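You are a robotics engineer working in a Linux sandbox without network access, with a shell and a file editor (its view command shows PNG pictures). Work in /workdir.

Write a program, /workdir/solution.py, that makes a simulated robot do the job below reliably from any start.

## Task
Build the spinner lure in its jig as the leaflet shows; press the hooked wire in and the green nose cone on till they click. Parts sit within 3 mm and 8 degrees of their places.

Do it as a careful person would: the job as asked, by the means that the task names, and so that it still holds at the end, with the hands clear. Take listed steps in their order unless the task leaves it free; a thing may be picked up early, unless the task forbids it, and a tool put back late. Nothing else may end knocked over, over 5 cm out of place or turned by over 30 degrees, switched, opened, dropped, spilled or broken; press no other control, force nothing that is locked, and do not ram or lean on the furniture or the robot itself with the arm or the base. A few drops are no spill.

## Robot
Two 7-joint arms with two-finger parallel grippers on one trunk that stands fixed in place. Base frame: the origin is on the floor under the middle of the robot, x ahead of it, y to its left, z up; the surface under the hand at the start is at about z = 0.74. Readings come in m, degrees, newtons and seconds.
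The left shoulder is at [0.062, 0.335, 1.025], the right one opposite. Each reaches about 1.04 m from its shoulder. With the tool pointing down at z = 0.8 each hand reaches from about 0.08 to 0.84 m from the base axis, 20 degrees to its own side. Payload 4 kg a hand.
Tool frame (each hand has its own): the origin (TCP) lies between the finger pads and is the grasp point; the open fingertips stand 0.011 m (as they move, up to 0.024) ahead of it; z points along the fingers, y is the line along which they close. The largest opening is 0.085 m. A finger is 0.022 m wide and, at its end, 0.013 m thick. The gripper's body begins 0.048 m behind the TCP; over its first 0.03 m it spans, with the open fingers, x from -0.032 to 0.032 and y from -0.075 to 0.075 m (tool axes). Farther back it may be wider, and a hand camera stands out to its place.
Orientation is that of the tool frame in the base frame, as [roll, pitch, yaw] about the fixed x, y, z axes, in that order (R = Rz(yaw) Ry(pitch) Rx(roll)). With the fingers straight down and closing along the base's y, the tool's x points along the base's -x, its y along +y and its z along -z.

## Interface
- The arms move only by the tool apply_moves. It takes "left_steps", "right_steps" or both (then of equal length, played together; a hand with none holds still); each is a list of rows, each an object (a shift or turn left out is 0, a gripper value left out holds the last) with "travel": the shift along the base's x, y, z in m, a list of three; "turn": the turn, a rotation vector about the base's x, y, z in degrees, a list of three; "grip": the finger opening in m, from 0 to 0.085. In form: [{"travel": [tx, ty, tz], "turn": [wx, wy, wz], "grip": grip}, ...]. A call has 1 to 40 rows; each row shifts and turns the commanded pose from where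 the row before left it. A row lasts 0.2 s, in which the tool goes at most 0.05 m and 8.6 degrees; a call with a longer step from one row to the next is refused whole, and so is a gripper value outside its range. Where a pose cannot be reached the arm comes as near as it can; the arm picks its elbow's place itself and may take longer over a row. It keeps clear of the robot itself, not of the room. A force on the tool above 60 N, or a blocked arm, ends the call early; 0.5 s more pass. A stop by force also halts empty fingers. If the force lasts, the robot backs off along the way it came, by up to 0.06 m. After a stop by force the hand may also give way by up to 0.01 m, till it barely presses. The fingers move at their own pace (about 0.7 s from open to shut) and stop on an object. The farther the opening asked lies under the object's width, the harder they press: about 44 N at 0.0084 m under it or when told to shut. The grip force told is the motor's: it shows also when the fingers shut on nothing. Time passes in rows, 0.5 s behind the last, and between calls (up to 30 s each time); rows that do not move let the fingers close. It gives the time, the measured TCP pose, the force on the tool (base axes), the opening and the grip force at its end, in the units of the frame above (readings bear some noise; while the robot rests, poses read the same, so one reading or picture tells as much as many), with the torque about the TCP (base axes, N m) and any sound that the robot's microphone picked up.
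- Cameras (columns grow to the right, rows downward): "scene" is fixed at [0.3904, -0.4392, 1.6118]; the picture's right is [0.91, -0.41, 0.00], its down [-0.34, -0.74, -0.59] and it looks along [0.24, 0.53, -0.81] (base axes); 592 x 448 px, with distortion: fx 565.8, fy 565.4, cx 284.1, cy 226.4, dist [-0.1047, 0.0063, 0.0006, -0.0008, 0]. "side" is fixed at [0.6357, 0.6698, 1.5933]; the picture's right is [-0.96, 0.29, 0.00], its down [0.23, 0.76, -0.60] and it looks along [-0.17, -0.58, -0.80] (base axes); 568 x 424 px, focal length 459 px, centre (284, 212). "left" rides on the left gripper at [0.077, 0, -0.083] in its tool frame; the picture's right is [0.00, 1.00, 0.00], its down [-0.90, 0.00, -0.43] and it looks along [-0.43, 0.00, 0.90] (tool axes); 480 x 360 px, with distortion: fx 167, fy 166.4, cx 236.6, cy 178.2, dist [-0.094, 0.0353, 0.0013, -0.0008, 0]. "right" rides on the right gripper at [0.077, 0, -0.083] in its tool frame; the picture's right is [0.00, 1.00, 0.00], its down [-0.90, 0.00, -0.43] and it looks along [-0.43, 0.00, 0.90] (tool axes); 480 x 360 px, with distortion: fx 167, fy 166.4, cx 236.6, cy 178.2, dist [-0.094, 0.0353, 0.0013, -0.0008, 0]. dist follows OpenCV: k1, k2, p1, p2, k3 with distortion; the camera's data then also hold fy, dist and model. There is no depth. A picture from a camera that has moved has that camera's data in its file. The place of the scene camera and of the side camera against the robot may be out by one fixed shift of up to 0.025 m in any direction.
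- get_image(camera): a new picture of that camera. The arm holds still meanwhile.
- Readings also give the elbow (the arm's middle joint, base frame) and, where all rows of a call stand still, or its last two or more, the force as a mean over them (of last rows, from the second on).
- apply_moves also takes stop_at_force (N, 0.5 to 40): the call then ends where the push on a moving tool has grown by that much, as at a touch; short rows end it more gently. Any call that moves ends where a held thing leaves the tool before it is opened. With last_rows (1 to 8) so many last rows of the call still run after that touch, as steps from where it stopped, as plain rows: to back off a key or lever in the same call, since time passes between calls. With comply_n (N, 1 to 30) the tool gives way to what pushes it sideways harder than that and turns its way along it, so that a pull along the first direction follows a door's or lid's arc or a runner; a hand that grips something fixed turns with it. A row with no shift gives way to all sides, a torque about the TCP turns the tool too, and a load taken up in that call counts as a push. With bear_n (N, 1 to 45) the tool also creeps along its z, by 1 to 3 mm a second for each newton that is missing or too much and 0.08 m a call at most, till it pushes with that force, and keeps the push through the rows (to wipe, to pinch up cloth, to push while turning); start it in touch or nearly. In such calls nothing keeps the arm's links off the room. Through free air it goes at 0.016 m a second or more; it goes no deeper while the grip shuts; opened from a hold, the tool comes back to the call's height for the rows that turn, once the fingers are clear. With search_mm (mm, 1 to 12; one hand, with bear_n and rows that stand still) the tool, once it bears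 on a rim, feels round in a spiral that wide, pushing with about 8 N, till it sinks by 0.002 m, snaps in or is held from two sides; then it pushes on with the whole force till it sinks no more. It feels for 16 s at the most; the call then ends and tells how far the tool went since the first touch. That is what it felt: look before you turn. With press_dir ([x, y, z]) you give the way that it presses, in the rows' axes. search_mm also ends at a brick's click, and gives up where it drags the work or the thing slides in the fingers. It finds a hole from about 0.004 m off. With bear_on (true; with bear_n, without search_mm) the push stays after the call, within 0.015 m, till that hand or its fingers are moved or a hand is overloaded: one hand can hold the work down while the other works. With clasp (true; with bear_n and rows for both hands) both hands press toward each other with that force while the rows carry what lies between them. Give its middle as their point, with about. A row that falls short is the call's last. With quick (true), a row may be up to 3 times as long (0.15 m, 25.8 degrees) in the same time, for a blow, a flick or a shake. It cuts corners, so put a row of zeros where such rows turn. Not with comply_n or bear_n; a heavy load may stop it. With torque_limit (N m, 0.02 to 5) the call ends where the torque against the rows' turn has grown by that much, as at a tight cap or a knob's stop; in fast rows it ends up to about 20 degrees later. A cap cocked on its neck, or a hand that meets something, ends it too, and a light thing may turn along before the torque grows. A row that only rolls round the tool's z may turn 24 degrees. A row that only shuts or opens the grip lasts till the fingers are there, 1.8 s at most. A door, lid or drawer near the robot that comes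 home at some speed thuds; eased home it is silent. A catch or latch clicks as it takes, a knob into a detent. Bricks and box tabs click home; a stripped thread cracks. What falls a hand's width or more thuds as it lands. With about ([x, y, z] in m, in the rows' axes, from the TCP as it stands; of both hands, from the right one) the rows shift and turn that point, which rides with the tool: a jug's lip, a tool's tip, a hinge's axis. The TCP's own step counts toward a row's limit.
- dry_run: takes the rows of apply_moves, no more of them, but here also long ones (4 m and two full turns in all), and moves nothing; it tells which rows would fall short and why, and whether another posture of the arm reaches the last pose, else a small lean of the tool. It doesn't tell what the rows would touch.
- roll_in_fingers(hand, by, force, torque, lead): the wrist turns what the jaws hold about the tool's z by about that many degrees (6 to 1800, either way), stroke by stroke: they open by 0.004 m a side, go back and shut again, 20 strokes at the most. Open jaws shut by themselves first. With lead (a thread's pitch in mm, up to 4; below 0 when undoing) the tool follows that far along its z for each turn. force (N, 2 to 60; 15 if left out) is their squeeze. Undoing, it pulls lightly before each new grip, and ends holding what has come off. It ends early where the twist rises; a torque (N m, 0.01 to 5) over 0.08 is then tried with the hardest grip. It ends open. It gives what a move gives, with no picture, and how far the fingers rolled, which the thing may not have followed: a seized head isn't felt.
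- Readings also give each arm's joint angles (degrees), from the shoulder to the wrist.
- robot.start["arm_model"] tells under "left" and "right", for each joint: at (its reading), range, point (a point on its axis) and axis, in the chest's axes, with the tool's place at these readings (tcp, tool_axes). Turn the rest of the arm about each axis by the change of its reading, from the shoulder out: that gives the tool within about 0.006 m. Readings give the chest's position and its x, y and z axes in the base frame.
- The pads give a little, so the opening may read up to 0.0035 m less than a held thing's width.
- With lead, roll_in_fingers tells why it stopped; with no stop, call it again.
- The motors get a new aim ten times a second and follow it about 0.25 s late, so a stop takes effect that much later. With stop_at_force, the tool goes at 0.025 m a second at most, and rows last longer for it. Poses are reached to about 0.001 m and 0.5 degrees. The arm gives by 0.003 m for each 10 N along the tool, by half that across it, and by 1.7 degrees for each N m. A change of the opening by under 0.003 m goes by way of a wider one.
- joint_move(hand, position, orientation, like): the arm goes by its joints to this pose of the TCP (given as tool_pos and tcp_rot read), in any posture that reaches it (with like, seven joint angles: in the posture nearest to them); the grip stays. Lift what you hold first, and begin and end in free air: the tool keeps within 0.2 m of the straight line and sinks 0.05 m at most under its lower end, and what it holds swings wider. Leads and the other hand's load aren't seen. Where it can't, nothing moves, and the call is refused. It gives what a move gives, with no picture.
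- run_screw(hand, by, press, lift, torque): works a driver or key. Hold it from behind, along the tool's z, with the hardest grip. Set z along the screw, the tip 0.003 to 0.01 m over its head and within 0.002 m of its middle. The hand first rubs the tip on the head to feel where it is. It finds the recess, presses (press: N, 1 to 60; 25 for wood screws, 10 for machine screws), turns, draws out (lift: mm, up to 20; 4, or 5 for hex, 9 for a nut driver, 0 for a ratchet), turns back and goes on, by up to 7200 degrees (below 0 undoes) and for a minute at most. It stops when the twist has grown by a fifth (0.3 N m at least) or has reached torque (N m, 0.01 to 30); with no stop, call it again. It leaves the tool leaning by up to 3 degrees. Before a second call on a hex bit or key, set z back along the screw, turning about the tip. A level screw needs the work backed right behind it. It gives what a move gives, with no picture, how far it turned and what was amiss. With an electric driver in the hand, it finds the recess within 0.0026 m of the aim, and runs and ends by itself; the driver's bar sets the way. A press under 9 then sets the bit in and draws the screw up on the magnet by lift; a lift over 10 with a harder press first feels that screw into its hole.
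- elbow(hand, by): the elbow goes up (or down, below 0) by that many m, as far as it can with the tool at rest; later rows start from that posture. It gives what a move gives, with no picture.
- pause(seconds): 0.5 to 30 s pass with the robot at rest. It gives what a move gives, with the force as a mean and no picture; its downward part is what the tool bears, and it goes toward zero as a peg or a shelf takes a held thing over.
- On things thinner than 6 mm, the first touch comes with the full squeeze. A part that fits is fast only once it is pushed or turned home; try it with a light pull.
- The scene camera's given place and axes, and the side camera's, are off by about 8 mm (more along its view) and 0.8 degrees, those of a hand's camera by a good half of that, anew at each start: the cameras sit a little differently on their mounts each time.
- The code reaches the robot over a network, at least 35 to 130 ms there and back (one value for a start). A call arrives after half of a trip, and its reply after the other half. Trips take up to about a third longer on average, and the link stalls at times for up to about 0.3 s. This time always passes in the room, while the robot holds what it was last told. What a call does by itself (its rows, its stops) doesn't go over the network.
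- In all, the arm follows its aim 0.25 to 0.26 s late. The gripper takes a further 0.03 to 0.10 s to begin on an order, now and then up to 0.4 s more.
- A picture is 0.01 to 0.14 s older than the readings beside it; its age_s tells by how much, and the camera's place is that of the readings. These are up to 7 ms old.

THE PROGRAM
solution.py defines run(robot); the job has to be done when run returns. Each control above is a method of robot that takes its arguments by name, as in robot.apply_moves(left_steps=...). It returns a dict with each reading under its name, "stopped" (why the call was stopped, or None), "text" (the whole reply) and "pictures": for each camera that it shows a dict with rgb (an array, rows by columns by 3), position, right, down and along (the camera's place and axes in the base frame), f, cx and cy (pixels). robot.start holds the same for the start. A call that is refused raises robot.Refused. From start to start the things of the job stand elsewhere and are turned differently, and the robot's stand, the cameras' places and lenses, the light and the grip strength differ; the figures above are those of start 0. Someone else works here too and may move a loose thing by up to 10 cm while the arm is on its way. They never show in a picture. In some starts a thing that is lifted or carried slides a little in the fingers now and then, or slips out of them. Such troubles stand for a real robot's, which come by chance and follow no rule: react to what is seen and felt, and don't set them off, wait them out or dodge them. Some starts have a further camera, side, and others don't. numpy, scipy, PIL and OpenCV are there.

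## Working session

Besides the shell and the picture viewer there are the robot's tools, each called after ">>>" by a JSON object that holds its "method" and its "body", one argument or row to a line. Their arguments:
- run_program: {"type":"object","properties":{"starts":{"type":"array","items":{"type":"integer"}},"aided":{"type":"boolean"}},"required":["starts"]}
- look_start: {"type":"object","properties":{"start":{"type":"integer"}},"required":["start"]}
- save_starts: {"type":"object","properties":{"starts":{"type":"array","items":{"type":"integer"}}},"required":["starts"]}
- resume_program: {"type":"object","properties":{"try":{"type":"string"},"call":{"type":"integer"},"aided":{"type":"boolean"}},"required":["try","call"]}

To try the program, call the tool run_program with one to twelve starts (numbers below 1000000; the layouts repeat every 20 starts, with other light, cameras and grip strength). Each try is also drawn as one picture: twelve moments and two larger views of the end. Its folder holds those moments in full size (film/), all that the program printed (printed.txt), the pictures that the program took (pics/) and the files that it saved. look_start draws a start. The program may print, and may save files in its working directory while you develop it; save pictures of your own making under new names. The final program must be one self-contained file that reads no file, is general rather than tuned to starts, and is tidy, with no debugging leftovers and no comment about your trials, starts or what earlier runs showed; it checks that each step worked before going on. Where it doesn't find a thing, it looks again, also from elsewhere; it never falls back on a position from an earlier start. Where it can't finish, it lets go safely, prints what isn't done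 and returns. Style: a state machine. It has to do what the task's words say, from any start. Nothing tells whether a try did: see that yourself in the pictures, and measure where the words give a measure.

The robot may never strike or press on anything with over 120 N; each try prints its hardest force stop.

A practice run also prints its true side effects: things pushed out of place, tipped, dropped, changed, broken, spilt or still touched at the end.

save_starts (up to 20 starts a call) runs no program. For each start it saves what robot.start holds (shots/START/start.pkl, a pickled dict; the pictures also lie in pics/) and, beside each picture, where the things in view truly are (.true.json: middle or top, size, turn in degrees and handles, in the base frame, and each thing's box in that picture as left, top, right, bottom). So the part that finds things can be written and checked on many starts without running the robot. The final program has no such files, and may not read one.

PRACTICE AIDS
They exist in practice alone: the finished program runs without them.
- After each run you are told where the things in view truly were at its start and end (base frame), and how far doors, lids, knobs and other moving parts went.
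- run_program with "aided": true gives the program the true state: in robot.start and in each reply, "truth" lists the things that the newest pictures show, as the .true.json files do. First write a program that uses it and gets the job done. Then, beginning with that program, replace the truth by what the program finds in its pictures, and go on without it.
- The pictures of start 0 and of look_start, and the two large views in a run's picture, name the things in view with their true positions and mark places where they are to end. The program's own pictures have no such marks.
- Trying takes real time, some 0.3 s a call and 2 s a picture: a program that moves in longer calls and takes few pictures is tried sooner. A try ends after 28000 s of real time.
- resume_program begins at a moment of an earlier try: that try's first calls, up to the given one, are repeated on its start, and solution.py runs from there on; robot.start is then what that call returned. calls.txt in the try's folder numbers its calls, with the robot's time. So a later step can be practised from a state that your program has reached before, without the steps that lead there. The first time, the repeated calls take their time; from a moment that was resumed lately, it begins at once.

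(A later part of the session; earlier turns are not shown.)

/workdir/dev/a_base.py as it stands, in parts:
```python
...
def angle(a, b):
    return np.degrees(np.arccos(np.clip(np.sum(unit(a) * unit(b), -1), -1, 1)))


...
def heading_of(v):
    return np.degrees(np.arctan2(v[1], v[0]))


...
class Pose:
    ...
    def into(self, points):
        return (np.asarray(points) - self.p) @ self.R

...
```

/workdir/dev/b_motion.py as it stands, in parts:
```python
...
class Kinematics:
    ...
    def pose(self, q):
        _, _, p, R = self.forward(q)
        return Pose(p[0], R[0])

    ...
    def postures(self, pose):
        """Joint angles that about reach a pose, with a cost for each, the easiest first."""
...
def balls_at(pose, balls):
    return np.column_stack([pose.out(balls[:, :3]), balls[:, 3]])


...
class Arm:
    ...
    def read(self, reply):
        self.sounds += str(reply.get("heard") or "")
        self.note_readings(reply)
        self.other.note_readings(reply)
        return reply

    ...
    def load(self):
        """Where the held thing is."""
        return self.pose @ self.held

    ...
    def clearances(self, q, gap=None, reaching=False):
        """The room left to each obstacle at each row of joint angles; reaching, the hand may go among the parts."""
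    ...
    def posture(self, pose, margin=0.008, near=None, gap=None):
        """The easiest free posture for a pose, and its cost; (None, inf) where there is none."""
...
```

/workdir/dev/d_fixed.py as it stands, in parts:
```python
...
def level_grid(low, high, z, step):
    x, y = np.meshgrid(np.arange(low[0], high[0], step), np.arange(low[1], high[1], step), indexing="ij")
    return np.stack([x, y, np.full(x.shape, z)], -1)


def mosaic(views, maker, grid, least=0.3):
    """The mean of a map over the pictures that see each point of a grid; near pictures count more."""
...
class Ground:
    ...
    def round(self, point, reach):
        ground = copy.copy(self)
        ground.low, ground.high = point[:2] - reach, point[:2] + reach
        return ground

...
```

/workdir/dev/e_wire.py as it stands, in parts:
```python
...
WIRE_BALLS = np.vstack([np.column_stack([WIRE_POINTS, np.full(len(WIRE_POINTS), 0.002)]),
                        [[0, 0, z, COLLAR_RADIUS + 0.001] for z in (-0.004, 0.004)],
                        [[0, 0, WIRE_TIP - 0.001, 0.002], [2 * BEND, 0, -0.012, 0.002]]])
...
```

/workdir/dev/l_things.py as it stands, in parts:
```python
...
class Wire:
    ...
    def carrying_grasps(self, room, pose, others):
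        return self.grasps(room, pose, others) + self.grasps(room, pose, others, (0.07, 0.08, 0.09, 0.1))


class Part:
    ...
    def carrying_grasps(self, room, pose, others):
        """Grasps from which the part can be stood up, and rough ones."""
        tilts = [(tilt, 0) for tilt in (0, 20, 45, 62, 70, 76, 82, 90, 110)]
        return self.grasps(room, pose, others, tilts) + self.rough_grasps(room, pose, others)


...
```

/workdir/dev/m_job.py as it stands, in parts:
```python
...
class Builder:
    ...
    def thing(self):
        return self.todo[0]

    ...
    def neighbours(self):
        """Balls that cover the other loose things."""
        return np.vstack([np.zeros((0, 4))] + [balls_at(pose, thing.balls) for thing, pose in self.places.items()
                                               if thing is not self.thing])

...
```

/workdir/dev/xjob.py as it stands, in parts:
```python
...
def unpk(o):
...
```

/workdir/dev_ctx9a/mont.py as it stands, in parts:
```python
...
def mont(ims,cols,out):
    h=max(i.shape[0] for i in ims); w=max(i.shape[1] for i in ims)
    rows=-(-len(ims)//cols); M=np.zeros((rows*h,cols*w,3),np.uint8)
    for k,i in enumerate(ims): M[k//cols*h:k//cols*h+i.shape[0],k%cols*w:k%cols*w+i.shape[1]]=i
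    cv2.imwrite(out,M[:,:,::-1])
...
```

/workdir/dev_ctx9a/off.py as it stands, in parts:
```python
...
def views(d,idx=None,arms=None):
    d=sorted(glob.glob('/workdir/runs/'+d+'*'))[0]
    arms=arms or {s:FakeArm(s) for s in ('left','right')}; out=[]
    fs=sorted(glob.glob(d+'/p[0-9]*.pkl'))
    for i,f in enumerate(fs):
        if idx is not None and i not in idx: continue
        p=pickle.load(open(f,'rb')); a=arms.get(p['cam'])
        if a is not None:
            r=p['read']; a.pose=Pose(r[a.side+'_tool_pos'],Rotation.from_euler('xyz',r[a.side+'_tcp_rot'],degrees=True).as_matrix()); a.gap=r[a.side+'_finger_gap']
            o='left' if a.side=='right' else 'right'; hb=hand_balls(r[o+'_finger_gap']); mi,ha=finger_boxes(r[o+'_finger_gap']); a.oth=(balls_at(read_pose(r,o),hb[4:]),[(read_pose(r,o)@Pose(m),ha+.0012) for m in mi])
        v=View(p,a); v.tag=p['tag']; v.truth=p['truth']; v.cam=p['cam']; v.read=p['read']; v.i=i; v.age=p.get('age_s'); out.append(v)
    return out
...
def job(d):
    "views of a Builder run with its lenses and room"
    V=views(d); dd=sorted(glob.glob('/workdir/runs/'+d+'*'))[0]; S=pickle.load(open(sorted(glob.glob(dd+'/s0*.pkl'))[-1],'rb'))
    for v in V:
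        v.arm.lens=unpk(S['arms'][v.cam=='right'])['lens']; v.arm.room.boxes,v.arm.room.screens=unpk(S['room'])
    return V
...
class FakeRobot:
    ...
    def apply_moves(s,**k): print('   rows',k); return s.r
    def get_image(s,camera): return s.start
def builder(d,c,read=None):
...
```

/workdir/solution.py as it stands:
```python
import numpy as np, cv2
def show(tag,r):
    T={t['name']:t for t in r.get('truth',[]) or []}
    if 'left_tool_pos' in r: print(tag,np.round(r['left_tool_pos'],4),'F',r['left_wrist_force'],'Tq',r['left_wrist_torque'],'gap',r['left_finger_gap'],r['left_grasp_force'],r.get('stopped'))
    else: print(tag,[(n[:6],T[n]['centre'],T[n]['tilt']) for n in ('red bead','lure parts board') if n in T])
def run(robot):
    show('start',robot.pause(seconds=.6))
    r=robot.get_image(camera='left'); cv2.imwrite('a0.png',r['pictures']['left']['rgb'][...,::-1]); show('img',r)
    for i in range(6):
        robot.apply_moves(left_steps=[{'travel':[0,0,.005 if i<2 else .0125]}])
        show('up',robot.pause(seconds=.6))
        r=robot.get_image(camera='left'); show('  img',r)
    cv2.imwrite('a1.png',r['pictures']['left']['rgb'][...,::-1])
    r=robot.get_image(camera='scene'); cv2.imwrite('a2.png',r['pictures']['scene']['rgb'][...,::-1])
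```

View /tmp/m.png

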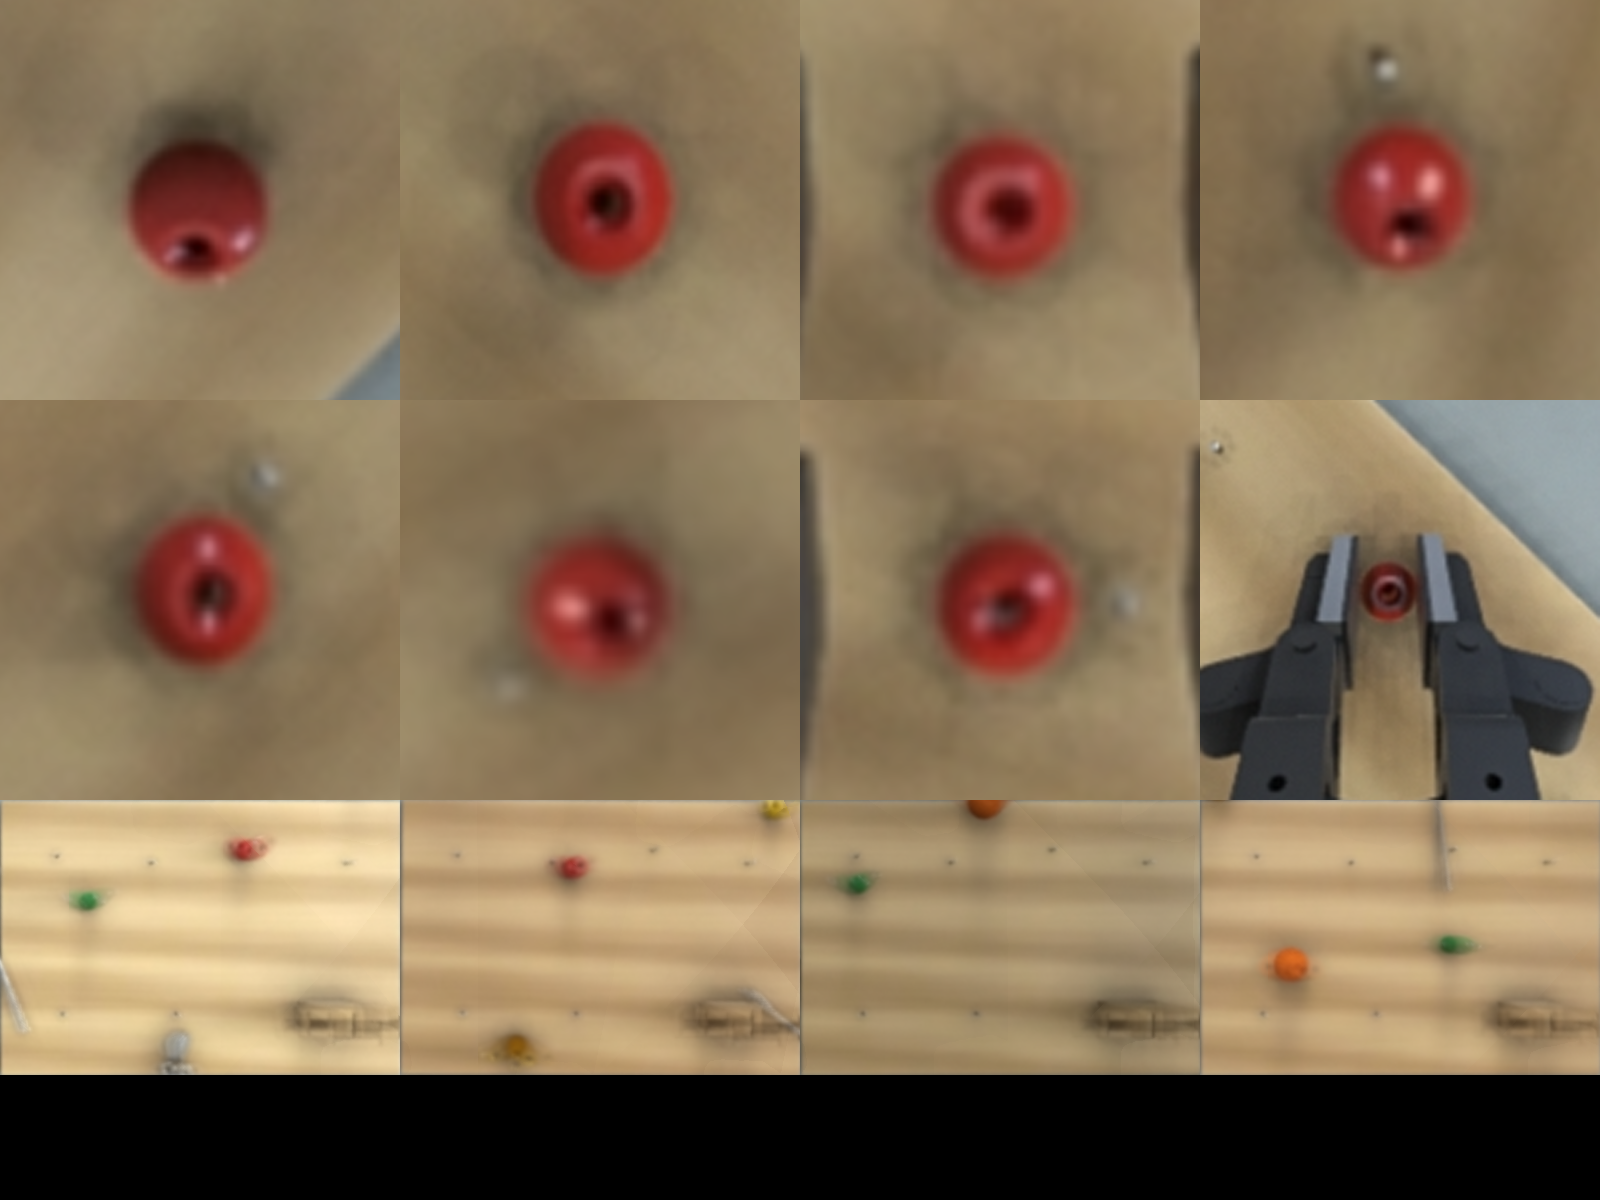

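```bash
cd /workdir; cat > /tmp/exp.py <<'EOF'
import numpy as np, cv2
def run(robot):
    def st(tag,**row):
        k={}
        if 'turn' in row: k['about']=[-0.004,-0.004,-0.020]
        r=robot.apply_moves(left_steps=[row,{},{},{}],**k)
        T={t['name']:t for t in robot.get_image(camera='left')['truth']}
        print(tag,row,np.round(r['left_tool_pos'],4),'F',r['left_wrist_force'],'gap',r['left_finger_gap'],[(T[n]['centre'],T[n]['tilt'],T[n]['yaw']) for n in ('red bead','lure parts board') if n in T])
    st('up',travel=[0,0,.004])
    for row in ROWS: st('',**row)
    st('up',travel=[0,0,.006])
EOF
(echo "ROWS=[dict(turn=[0,0,8]),dict(turn=[0,0,8]),dict(turn=[0,0,-8]),dict(turn=[0,0,-8]),dict(turn=[0,0,-8]),dict(turn=[0,0,-8]),dict(turn=[0,0,8]),dict(turn=[0,0,8]),dict(turn=[8,0,0]),dict(turn=[-8,0,0]),dict(turn=[-8,0,0]),dict(turn=[8,0,0]),dict(turn=[0,8,0]),dict(turn=[0,-8,0]),dict(turn=[0,-8,0]),dict(turn=[0,8,0])]"; cat /tmp/exp.py) > solution.py
```

```text
(no output)
```

>>> {"method": "resume_program", "body": {
  "try": "037_start171",
  "call": 241,
  "aided": true
}}

```text
start 171: the program ran to its end; ended at 441 s after 36 calls; force stops 0; side effects: none; picture: runs/040_start171/film.png
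truly, at the start (base frame, m): lure skirt middle [0.593, 0.201, 0.753], turned -179.0 degrees; brass lure body middle [0.28, 0.266, 0.754], turned 154.0 degrees; red bead middle [0.351, 0.178, 0.757], turned 11.0 degrees; lure propeller middle [0.52, 0.124, 0.756], turned 168.0 degrees; yellow bead middle [0.522, -0.028, 0.748], turned 69.0 degrees; hooked wire middle [0.408, -0.016, 0.748], turned 111.0 degrees; nose cone middle [0.391, 0.055, 0.763], turned 36.0 degrees; lure parts board middle [0.42, 0.145, 0.761], turned -90.0 degrees; lure jig middle [0.41, -0.215, 0.766], turned -90.0 degrees; lure leaflet middle [0.758, 0.029, 0.873], turned -79.0 degrees; red beaded hook middle [0.509, -0.512, 0.756], turned -76.0 degrees
truly, at the end (base frame, m): lure skirt middle [0.41, -0.202, 0.837], turned 68.0 degrees; brass lure body middle [0.411, -0.202, 0.864], turned -134.0 degrees; red bead middle [0.364, 0.198, 0.756], turned 40.0 degrees; lure propeller middle [0.526, 0.137, 0.756], turned 166.0 degrees; yellow bead middle [0.522, -0.033, 0.748], turned 21.0 degrees; hooked wire middle [0.41, -0.213, 0.843], turned -90.0 degrees; nose cone middle [0.4, 0.072, 0.763], turned 36.0 degrees; lure parts board middle [0.427, 0.164, 0.761], turned -91.0 degrees; blue beaded hook middle [0.412, -0.526, 0.756], turned -96.0 degrees; yellow beaded hook middle [0.327, -0.508, 0.756], turned -82.0 degrees; red beaded hook middle [0.509, -0.512, 0.756], turned -76.0 degrees; yellow rig braid middle [0.34, -0.613, 0.75]; blue rig braid middle [0.42, -0.628, 0.75]; rig parts board middle [0.42, -0.625, 0.747], turned -90.0 degrees; red rig braid middle [0.508, -0.619, 0.75]; yellow lead weight middle [0.346, -0.697, 0.757], turned -104.0 degrees
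, 0.144, 0.764], 1, -92.0)]
 {'turn': [0, 0, 8]} [0.3564 0.1834 0.7804] F [0.1, 0.3, -2.7] gap 0.0176 [([0.354, 0.18, 0.76], 9, 12.0), ([0.422, 0.147, 0.763], 1, -90.0)]
 {'turn': [0, 0, 8]} [0.3549 0.184  0.7801] F [-0.2, 0.1, -3.1] gap 0.0171 [([0.353, 0.18, 0.759], 11, 17.0), ([0.419, 0.144, 0.763], 1, -92.0)]
 {'turn': [0, 0, -8]} [0.3546 0.1836 0.7799] F [-1.2, 0.0, -3.8] gap 0.0171 [([0.352, 0.18, 0.759], 11, 8.0), ([0.416, 0.14, 0.763], 1, -96.0)]
 {'turn': [0, 0, -8]} [0.3555 0.1831 0.7801] F [-0.4, -0.3, -2.7] gap 0.0171 [([0.353, 0.18, 0.759], 9, 2.0), ([0.416, 0.138, 0.763], 1, -98.0)]
 {'turn': [0, 0, -8]} [0.3571 0.1824 0.7798] F [0.0, -0.7, -2.7] gap 0.0175 [([0.354, 0.18, 0.759], 8, -4.0), ([0.413, 0.132, 0.763], 1, -104.0)]
 {'turn': [0, 0, -8]} [0.3576 0.1812 0.78  ] F [-0.4, -0.5, -2.4] gap 0.0171 [([0.356, 0.18, 0.759], 7, -10.0), ([0.409, 0.126, 0.762], 1, -110.0)]
 {'turn': [0, 0, 8]} [0.357  0.1821 0.7792] F [-0.4, 0.0, -2.4] gap 0.0171 [([0.356, 0.181, 0.758], 7, -1.0), ([0.416, 0.136, 0.762], 0, -101.0)]
 {'turn': [0, 0, 8]} [0.3566 0.182  0.7796] F [-0.5, -0.3, -2.0] gap 0.0171 [([0.356, 0.181, 0.758], 8, 9.0), ([0.423, 0.147, 0.762], 0, -92.0)]
 {'turn': [8, 0, 0]} [0.3565 0.1809 0.7805] F [-0.3, 1.0, 0.1] gap 0.0001 [([0.364, 0.198, 0.756], 0, 40.0), ([0.427, 0.164, 0.761], 0, -91.0)]
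 {'turn': [-8, 0, 0]} [0.3561 0.1834 0.7795] F [0.1, -0.3, 1.2] gap 0.0001 [([0.364, 0.198, 0.756], 0, 40.0), ([0.427, 0.164, 0.761], 0, -91.0)]
 {'turn': [-8, 0, 0]} [0.3563 0.1864 0.7788] F [0.2, 0.3, 0.6] gap 0.0001 [([0.364, 0.198, 0.756], 0, 40.0), ([0.427, 0.164, 0.761], 0, -91.0)]
 {'turn': [8, 0, 0]} [0.3559 0.1845 0.7791] F [-0.2, 0.3, 0.1] gap 0.0001 [([0.364, 0.198, 0.756], 0, 40.0), ([0.427, 0.164, 0.761], 0, -91.0)]
 {'turn': [0, 8, 0]} [0.359  0.1846 0.7792] F [0.1, -0.2, 0.2] gap 0.0001 [([0.364, 0.198, 0.756], 0, 40.0), ([0.427, 0.164, 0.761], 0, -91.0)]
 {'turn': [0, -8, 0]} [0.3558 0.1842 0.7794] F [-0.1, -0.9, -0.6] gap 0.0001 [([0.364, 0.198, 0.756], 0, 40.0), ([0.427, 0.164, 0.761], 0, -91.0)]
 {'turn': [0, -8, 0]} [0.3532 0.1839 0.7791] F [-0.1, -0.2, 0.8] gap 0.0001 [([0.364, 0.198, 0.756], 0, 40.0), ([0.427, 0.164, 0.761], 0, -91.0)]
 {'turn': [0, 8, 0]} [0.3553 0.1841 0.7782] F [-0.3, -0.1, 0.5] gap 0.0001 [([0.364, 0.198, 0.756], 0, 40.0), ([0.427, 0.164, 0.761], 0, -91.0)]
up {'travel': [0, 0, 0.006]} [0.3563 0.1832 0.7843] F [-0.2, 0.2, 0.2] gap 0.0001 [([0.364, 0.198, 0.756], 0, 40.0), ([0.427, 0.164, 0.761], 0, -91.0)]
```

```bash
cd /workdir/dev; cat > /tmp/t.py <<'EOF'
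exec(open('/workdir/dev/off.py').read())
np.set_printoptions(suppress=True,linewidth=200)
ims=[]; acc={}
runs=[os.path.basename(d) for d in sorted(glob.glob('/workdir/runs/036_*')+glob.glob('/workdir/runs/037_*')+glob.glob('/workdir/runs/032_start117'))]
done=set()
for d in runs:
    n=int(d.split('start')[1])%20
    if n in done: continue
    done.add(n)
    dd='/workdir/runs/'+d; S=pickle.load(open(sorted(glob.glob(dd+'/s0*.pkl'))[2],'rb')); b=unpk(S['b']); B=b['board']
    V=views(d,range(S['n']))
    for v in V: v.arm.lens=unpk(S['arms'][v.cam=='right'])['lens']
    W=[v for v in V if v.tag.startswith('calib')]
    g=B.out(level_grid((-.11,-.16),(.11,.16),0.002,.001))
    rgb=np.dstack([mosaic(W,lambda r,k=k:r[...,k],g,.01) for k in range(3)])
    im=np.ascontiguousarray(np.clip(rgb*200/np.median(rgb[...,0]),0,255).astype(np.uint8)); cv2.putText(im,str(n),(5,20),0,.6,(0,0,255),2); ims.append(im); acc[n]=im
mont(ims,5,'/tmp/m.png'); pickle.dump(acc,open('/tmp/acc.pkl','wb'))
EOF
python3 /tmp/t.py; grep -n "^def " e_wire.py f_parts.py g_propeller.py
```

```text
e_wire.py:8:def wire_sketch():
e_wire.py:27:def shifted(image, dx, dy):
e_wire.py:32:def stands_out(core, one_side, other_side):
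e_wire.py:37:def line_field(rgb):
e_wire.py:50:def doubled(tangents):
e_wire.py:55:def along_field(view, maker, points, tangents, places, axes):
e_wire.py:62:def overall(sections):
e_wire.py:67:def distinctness(score, pose, slide):
e_wire.py:73:def darkness(rgb):
e_wire.py:80:def wire_score(views, pose, hook=True):
e_wire.py:102:def match_wire(view, pose, reach):
e_wire.py:128:def fit_wire(views, pose, shift, turns, hook=True, pivot=0.0, ground=None):
e_wire.py:157:def lying_wire(views, collars, slopes):
e_wire.py:171:def find_wire(views, ground):
e_wire.py:188:def shaft_offset(view, wire, lowest):
e_wire.py:207:def fit_shaft(views, wire, lowest):
f_parts.py:4:def sphere_directions(count):
f_parts.py:14:def touching_planes(view, part, near):
f_parts.py:43:def brightness(rgb):
f_parts.py:47:def bore_evidence(view, part, middles, axes):
f_parts.py:64:def fit_round(views, part, guess, slack, unlikely=None):
f_parts.py:108:def find_round(views, part, ground):
f_parts.py:118:def pale_on_green(rgb):
f_parts.py:122:def fit_eye(views, pose, half):
g_propeller.py:8:def blade_outline():
g_propeller.py:23:def edge_field(rgb):
g_propeller.py:34:def propeller_outline(eye, places, axes):
g_propeller.py:44:def propeller_score(views, pose):
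g_propeller.py:61:def propeller_likeness(views, pose):
g_propeller.py:65:def fit_propeller(views, pose, shift=0.002, lean=5, roll=8):
g_propeller.py:73:def find_propeller(views, ground):
```

View /tmp/m.png

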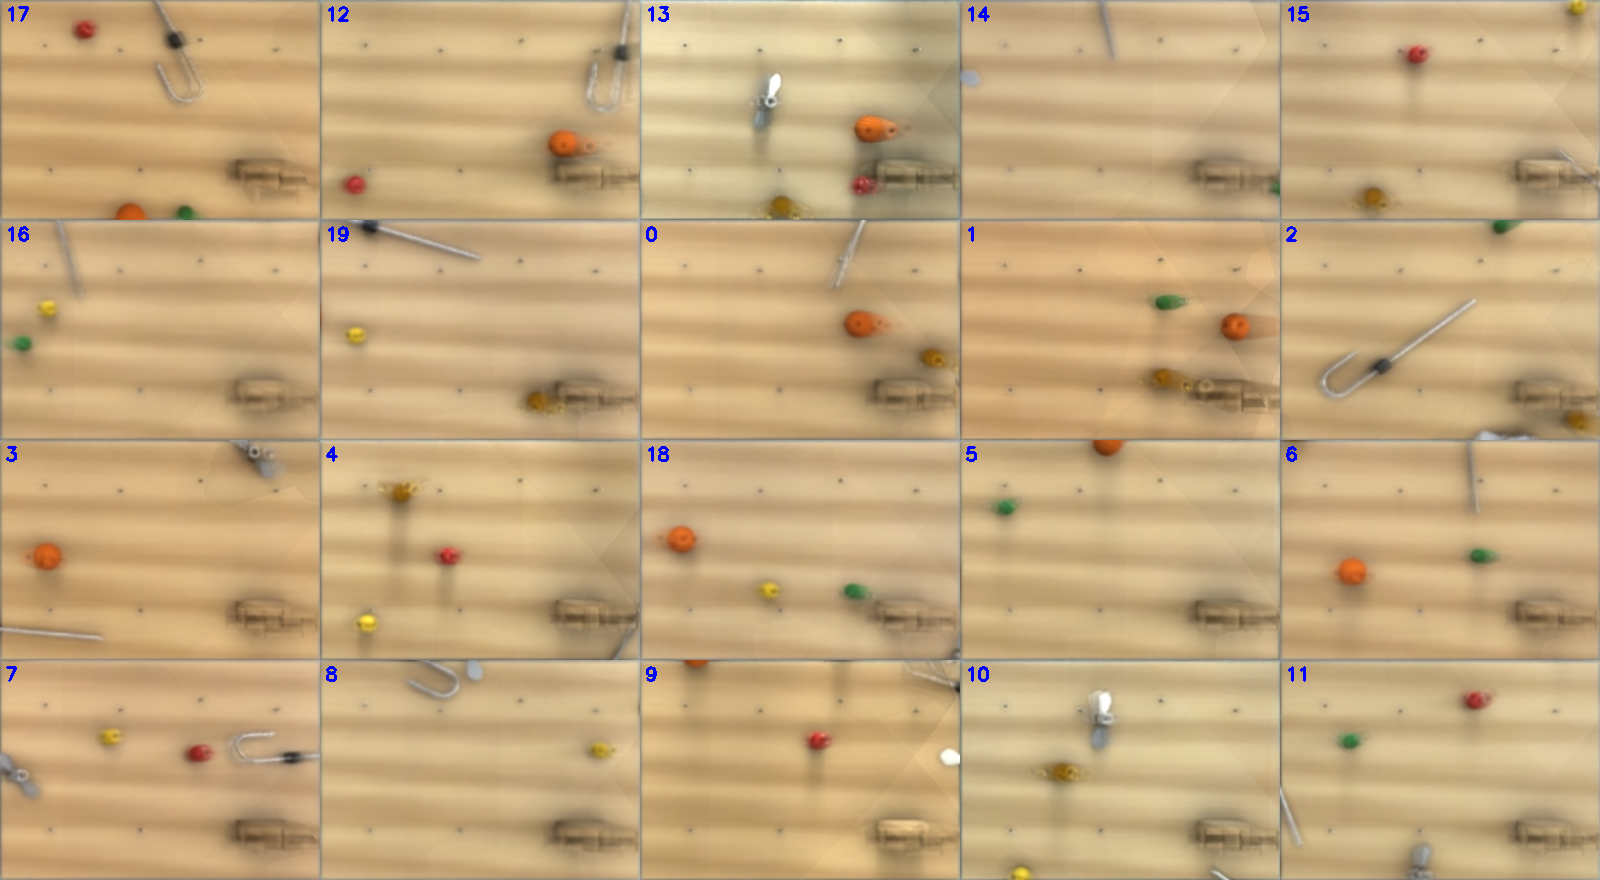

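```bash
cd /workdir/dev; cp -r /workdir/dev /workdir/dev_ctx10a; sed -n 40,46p f_parts.py; sed -n 1,26p e_wire.py; sed -n 126,187p e_wire.py; cat > /tmp/t.py <<'EOF'
exec(open('/workdir/dev/off.py').read())
np.set_printoptions(suppress=True,linewidth=200)
for d,c in (('037_start171',406),('037_start165',58)):
    b,T=builder(d,c)
    L=b.left; P=b.places[b.thing]; print(P.p,P.z,b.board.p,heading_of(b.board.x),T['lure parts board'],{t.name:p.p.round(3) for t,p in b.places.items()})
    print({n:p.p.round(3) for n,(p,h) in b.room.boxes.items()}, b.board.into(P.p))
    G=b.thing.carrying_grasps(b.room,P,b.neighbours()); print(len(G),sorted(round(float(g.cost),1) for g in G)[:20])
    for g in sorted(G,key=lambda g:g.cost)[:8]:
        q,c=L.posture(g.above,.002,gap=g.opening); o,cs=L.kin.postures(g.above)
        print(round(g.cost,1),round(heading_of(g.pose.x)),round(angle(g.pose.z,-UP)),q is None,len(o),len(o) and L.clearances(o[0],g.opening).round(3))
    if b.thing is WIRE: print(balls_at(P,WIRE_BALLS).round(4)[::2])
EOF
python3 /tmp/t.py
```

```text
    return normals, normals @ view.camera.p, np.full(len(normals), scale)


def brightness(rgb):
    return rgb.max(-1)


# ------------------------------------------------------------ the hooked wire
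# Its frame has the origin in the collar, z toward the tip and x toward the hook's point.

WIRE_RADIUS, COLLAR_RADIUS, COLLAR_HALF = 0.0015, 0.006, 0.007
WIRE_TIP, WIRE_FOOT, BEND = 0.1145, -0.0605, 0.013


def wire_sketch():
    """Points along the wire's middle with their tangents, the shaft's first."""
    knee = WIRE_FOOT + WIRE_RADIUS + BEND
    shaft = np.r_[np.arange(knee + 0.004, -0.01, 0.004), np.arange(0.012, WIRE_TIP - 0.001, 0.004)]
    leg = np.arange(knee + 0.004, -0.013, 0.004)
    bend = np.radians(np.arange(0, 181, 15))
    points = np.vstack([np.outer(shaft, UP), np.outer(leg, UP) + 2 * BEND * EX,
                        np.column_stack([BEND - BEND * np.cos(bend), 0 * bend, knee - BEND * np.sin(bend)])])
    tangents = np.vstack([np.tile(UP, (len(shaft) + len(leg), 1)),
                          np.column_stack([np.sin(bend), 0 * bend, -np.cos(bend)])])
    return points, tangents, len(shaft)


WIRE_POINTS, WIRE_TANGENTS, SHAFT_POINTS = wire_sketch()
WIRE_BALLS = np.vstack([np.column_stack([WIRE_POINTS, np.full(len(WIRE_POINTS), 0.002)]),
                        [[0, 0, z, COLLAR_RADIUS + 0.001] for z in (-0.004, 0.004)],
                        [[0, 0, WIRE_TIP - 0.001, 0.002], [2 * BEND, 0, -0.012, 0.002]]])




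def fit_wire(views, pose, shift, turns, hook=True, pivot=0.0, ground=None):
    """The wire's pose near a guess, and how well the pictures bear it out.

    It turns about a pivot on its shaft. Where it lies on the ground, its middle stays above that.
    """
    spread = np.r_[shift * np.ones(3), np.radians(turns)]
    score, guess, collar = wire_score(views, pose, hook), pose @ Pose(pivot * UP), Pose(-pivot * UP)

    def sunk(places, axes):
        balls = WIRE_BALLS[np.abs(WIRE_BALLS[:, 2]) < 0.04]
        return ground.sunk(placed(balls[:, :3], places, axes), balls[:, 3] - 0.001) if ground else 0

    def held_back(places, axes):
        steps = np.hstack([guess.into(places), Rotation.from_matrix(guess.R.T @ axes).as_rotvec()])
        places = places + axes @ collar.p
        return score(places, axes) - 0.008 * np.sum((steps / spread) ** 2, 1) - 60 * sunk(places, axes)

    def match(view, pose, reach):
        points, marks, normals, weights = match_wire(view, pose @ collar, reach)
        return collar.out(points), marks, normals, weights * (hook | (points[:, 0] < 0.001))

    rough = climb(held_back, guess, spread)[1]
    found = fit(views, guess, match, (2.5, 1.5, 1.5), spread, rough)[0] @ collar
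    if sunk(found.p[None], found.R[None]) > 0.001:
        found = fit(views, rough, match, (1.5, 1.5), spread * [1, 0.03, 1, 0.05, 1, 0.05])[0] @ collar
    score = wire_score(views, found, hook)
    return found, distinctness(score, found, 0.04 * UP if hook else 0.02 * unit(EX + EY))


def lying_wire(views, collars, slopes):
    """The best pose for a lying wire with its collar at one of some places, and its score."""
    best = (-np.inf, None)
    for heading in range(0, 360, 15):
        for side in (90, -90):
            ways = np.array([frame(level(heading + off) + slope * UP, level(heading + off + side))
                             for off in (0, -3, 3, -6, 6) for slope in slopes])
            places, axes = np.repeat(collars, len(ways), 0), np.tile(ways, (len(collars), 1, 1))
            scores = wire_score(views, Pose(collars.mean(0), ways[0]))(places, axes)
            if scores.max() > best[0]:
                best = (scores.max(), Pose(places[scores.argmax()], axes[scores.argmax()]))
    return best[1], distinctness(wire_score(views, best[1]), best[1], 0.04 * UP)


def find_wire(views, ground):
    """The places, with scores, where a dark collar with a thin shaft and a hook shows. The likeliest comes first.

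    On the jig's dark plate the collar does not stand out, so it is tried everywhere there.
    """
    grid = ground.grid(0.010)
    dark = mosaic(views, darkness, grid)
    collars = [grid[row, column] for row, column in summits(blur(dark, 2) - blur(dark, 5), 9, 8)]
    found = [lying_wire([view for view in views if view.sees(collar[None])[0]],
                        collar + np.outer([-0.004, 0.005], UP), (0, -0.12, 0.12)) for collar in collars]
    jig, height = ground.jig, PLATE_SIZE[2] + COLLAR_RADIUS - JIG_HEIGHT
    plate = jig.out(level_grid(-PLATE_SIZE / 2, PLATE_SIZE / 2 + 0.005, height, 0.005))
    over = sorted((view for view in views if view.sees(plate).all()), key=lambda view: norm(view.camera.p - jig.p))
    found = ground.ranked(found)[:3] + [lying_wire([view], plate.reshape(-1, 3), [0]) for view in over[:2]]
    return ground.ranked([fit_wire(views, pose, 0.004, (3, 3, 12), ground=ground) for pose, _ in found])


[ 0.6168 -0.0521  0.7465] [0. 0. 1.] [ 0.4681 -0.0637  0.749 ] 42.624062023010325 {'name': 'lure parts board', 'centre': [0.469, -0.063, 0.771], 'size': [0.32, 0.22, 0.043], 'yaw': -47.0, 'tilt': 5, 'foot_top_z': [0.74, 0.802]} {'nose cone': array([ 0.607, -0.03 ,  0.749]), 'yellow bead': array([ 0.617, -0.052,  0.746])}
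{'tall things': array([ 0.929, -1.071,  0.74 ]), 'parts': array([0.55, 0.  , 0.74]), 'plate': array([ 0.41 , -0.216,  0.747]), 'block': array([ 0.41 , -0.216,  0.766]), 'screen 0': array([0.81 , 0.041, 0.833]), 'screen 1': array([ 0.821, -0.803,  0.833]), 'board': array([ 0.468, -0.064,  0.745]), 'holder': array([0.438, 0.051, 0.766]), 'hook': array([ 0.41 , -0.211,  0.821]), 'shaft': array([ 0.41 , -0.203,  0.891]), 'blades': array([ 0.41 , -0.203,  0.9  ])} [ 0.1173 -0.0921 -0.0025]
40 [44.8, 47.7, 47.7, 48.5, 48.5, 48.6, 48.6, 48.6, 48.6, 49.9, 50.5, 51.0, 51.8, 51.8, 51.9, 53.3, 54.3, 56.1, 56.1, 56.1]
44.8 45 62 True 33 [[ 0.13   0.124  0.043  0.323  0.003  0.064  0.079  0.062  0.406  0.034  0.106  0.032 -0.021 -0.016]]
47.7 50 63 True 31 [[ 0.122  0.119  0.039  0.297 -0.001  0.068  0.08   0.059  0.38   0.03   0.111  0.035 -0.014 -0.009]]
47.7 50 55 False 33 [[0.122 0.134 0.054 0.305 0.014 0.081 0.094 0.06  0.397 0.045 0.114 0.064 0.015 0.024]]
48.5 40 30 False 39 [[0.198 0.196 0.058 0.386 0.018 0.13  0.131 0.062 0.462 0.049 0.117 0.11  0.105 0.099]]
48.5 -140 30 False 39 [[0.198 0.196 0.058 0.386 0.018 0.108 0.111 0.062 0.451 0.049 0.117 0.094 0.077 0.064]]
48.6 40 45 False 38 [[0.152 0.17  0.057 0.359 0.017 0.096 0.102 0.062 0.453 0.048 0.11  0.091 0.041 0.047]]
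48.6 -140 45 False 38 [[0.152 0.17  0.057 0.359 0.017 0.075 0.087 0.062 0.433 0.048 0.11  0.055 0.041 0.031]]
48.6 40 63 True 33 [[ 0.141  0.135  0.043  0.348  0.003  0.06   0.073  0.064  0.429  0.033  0.102  0.024 -0.041 -0.022]]
[0.4873 0.366  0.7458] [ 0.9916 -0.1115 -0.0663] [0.4136 0.1972 0.749 ] 1.3124122744973175 {'name': 'lure parts board', 'centre': [0.414, 0.197, 0.761], 'size': [0.32, 0.22, 0.043], 'yaw': -89.0, 'tilt': 0, 'foot_top_z': [0.74, 0.783]} {'hooked wire': array([0.487, 0.366, 0.746]), 'orange skirt': array([0.306, 0.182, 0.762]), 'brass body': array([ 0.537, -0.003,  0.754]), 'red bead': array([0.562, 0.156, 0.748]), 'propeller': array([0.452, 0.018, 0.744]), 'yellow bead': array([0.338, 0.395, 0.748]), 'nose cone': array([0.374, 0.082, 0.76 ])}
{'tall things': array([ 0.93 , -1.015,  0.74 ]), 'parts': array([0.55, 0.  , 0.74]), 'plate': array([ 0.411, -0.166,  0.747]), 'block': array([ 0.411, -0.166,  0.766]), 'screen 0': array([0.79 , 0.047, 0.833]), 'board': array([0.414, 0.197, 0.745]), 'holder': array([0.466, 0.303, 0.766])} [ 0.0776  0.1671 -0.0032]
0 []
[[0.4457 0.3707 0.7486 0.002 ]
 [0.4536 0.3698 0.748  0.002 ]
 [0.4616 0.3689 0.7475 0.002 ]
 [0.4695 0.368  0.747  0.002 ]
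 [0.4992 0.3646 0.745  0.002 ]
 [0.5072 0.3638 0.7444 0.002 ]
 [0.5151 0.3629 0.7439 0.002 ]
 [0.523  0.362  0.7434 0.002 ]
 [0.531  0.3611 0.7429 0.002 ]
 [0.5389 0.3602 0.7423 0.002 ]
 [0.5468 0.3593 0.7418 0.002 ]
 [0.5548 0.3584 0.7413 0.002 ]
 [0.5627 0.3575 0.7407 0.002 ]
 [0.5706 0.3566 0.7402 0.002 ]
 [0.5786 0.3557 0.7397 0.002 ]
 [0.5865 0.3548 0.7391 0.002 ]
 [0.5944 0.3539 0.7386 0.002 ]
 [0.4482 0.396  0.7432 0.002 ]
 [0.4561 0.3951 0.7427 0.002 ]
 [0.4641 0.3942 0.7421 0.002 ]
 [0.472  0.3933 0.7416 0.002 ]
 [0.4417 0.3711 0.7488 0.002 ]
 [0.4355 0.3735 0.7489 0.002 ]
 [0.4312 0.3787 0.7482 0.002 ]
 [0.4301 0.3852 0.747  0.002 ]
 [0.4324 0.3914 0.7455 0.002 ]
 [0.4376 0.3955 0.7442 0.002 ]
 [0.4442 0.3964 0.7435 0.002 ]
 [0.4913 0.3655 0.7455 0.007 ]
 [0.4779 0.3926 0.7412 0.002 ]]
```

```bash
cd /workdir/runs; for f in $(grep -l "give_up" 02[0-9]*/log.txt 03*/log.txt); do echo "$f: $(grep '!!' $f | cut -c1-70 | uniq -c | tail -2 | tr '\n' ' ')"; done; ls -d 02[0-9]_* 03[0-9]_* | wc -l
```

```text
020_start48/log.txt:       1   !! the propeller no longer lies where it was seen       1   !! the fingers have no way to the propeller 
021_start51/log.txt:       1   !! the left arm was stopped: stopped (left hand): the held thing lef       5   !! the fingers have no way to the red bead 
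023_start65/log.txt:       1   !! the fingers have no way to the propeller's blades      10   !! the fingers have no way to the nose cone 
024_start70/log.txt:       2   !! the left arm was stopped: stopped (left hand): the held thing lef       8   !! the fingers have no way to the nose cone 
026_start51/log.txt:       1   !! the yellow bead does not go onto the wire       1   !! the yellow bead is not to be seen 
026_start85/log.txt:       1   !! the left arm was stopped: stopped (left hand): the held thing lef 
027_start85/log.txt:       1   !! the left arm was stopped: stopped (left hand): the held thing lef      23   !! the left arm has no free way 
028_start100/log.txt:       1   !! the left arm was stopped: stopped (left hand): the held thing lef       4   !! the fingers have no way to the propeller 
028_start92/log.txt:       2   !! the fingers met something over the hooked wire       1   !! the hooked wire no longer lies where it was seen 
028_start96/log.txt:       4   !! the hooked wire is not to be seen 
029_start100/log.txt:       1   !! the hooked wire has left the right hand       4   !! the hooked wire is not to be seen 
030_start109/log.txt:       1   !! the hooked wire has left the right hand       3   !! the hooked wire is not to be seen 
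030_start111/log.txt:       4   !! the fingers have no way to the hooked wire 
030_start112/log.txt:       1   !! the hooked wire has left the right hand       4   !! the hooked wire is not to be seen 
032_start117/log.txt:       1   !! the left arm does not reach [ 0.511 -0.302  1.011]       1   !! the left arm does not reach [ 0.511 -0.301  1.011] 
033_start128/log.txt:       1   !! the left arm was stopped: stopped (left hand): the held thing lef       4   !! the nose cone is not to be seen 
037_start165/log.txt:       1   !! the left arm was stopped: stopped (left hand): the held thing lef       4   !! the fingers have no way to the hooked wire 
037_start171/log.txt:       1   !! the left arm was stopped: stopped (left hand): the held thing lef       4   !! the fingers have no way to the yellow bead 
037_start175/log.txt:       2   !! the brass body has left the left hand       3   !! the fingers have no way to the brass body 
133
```

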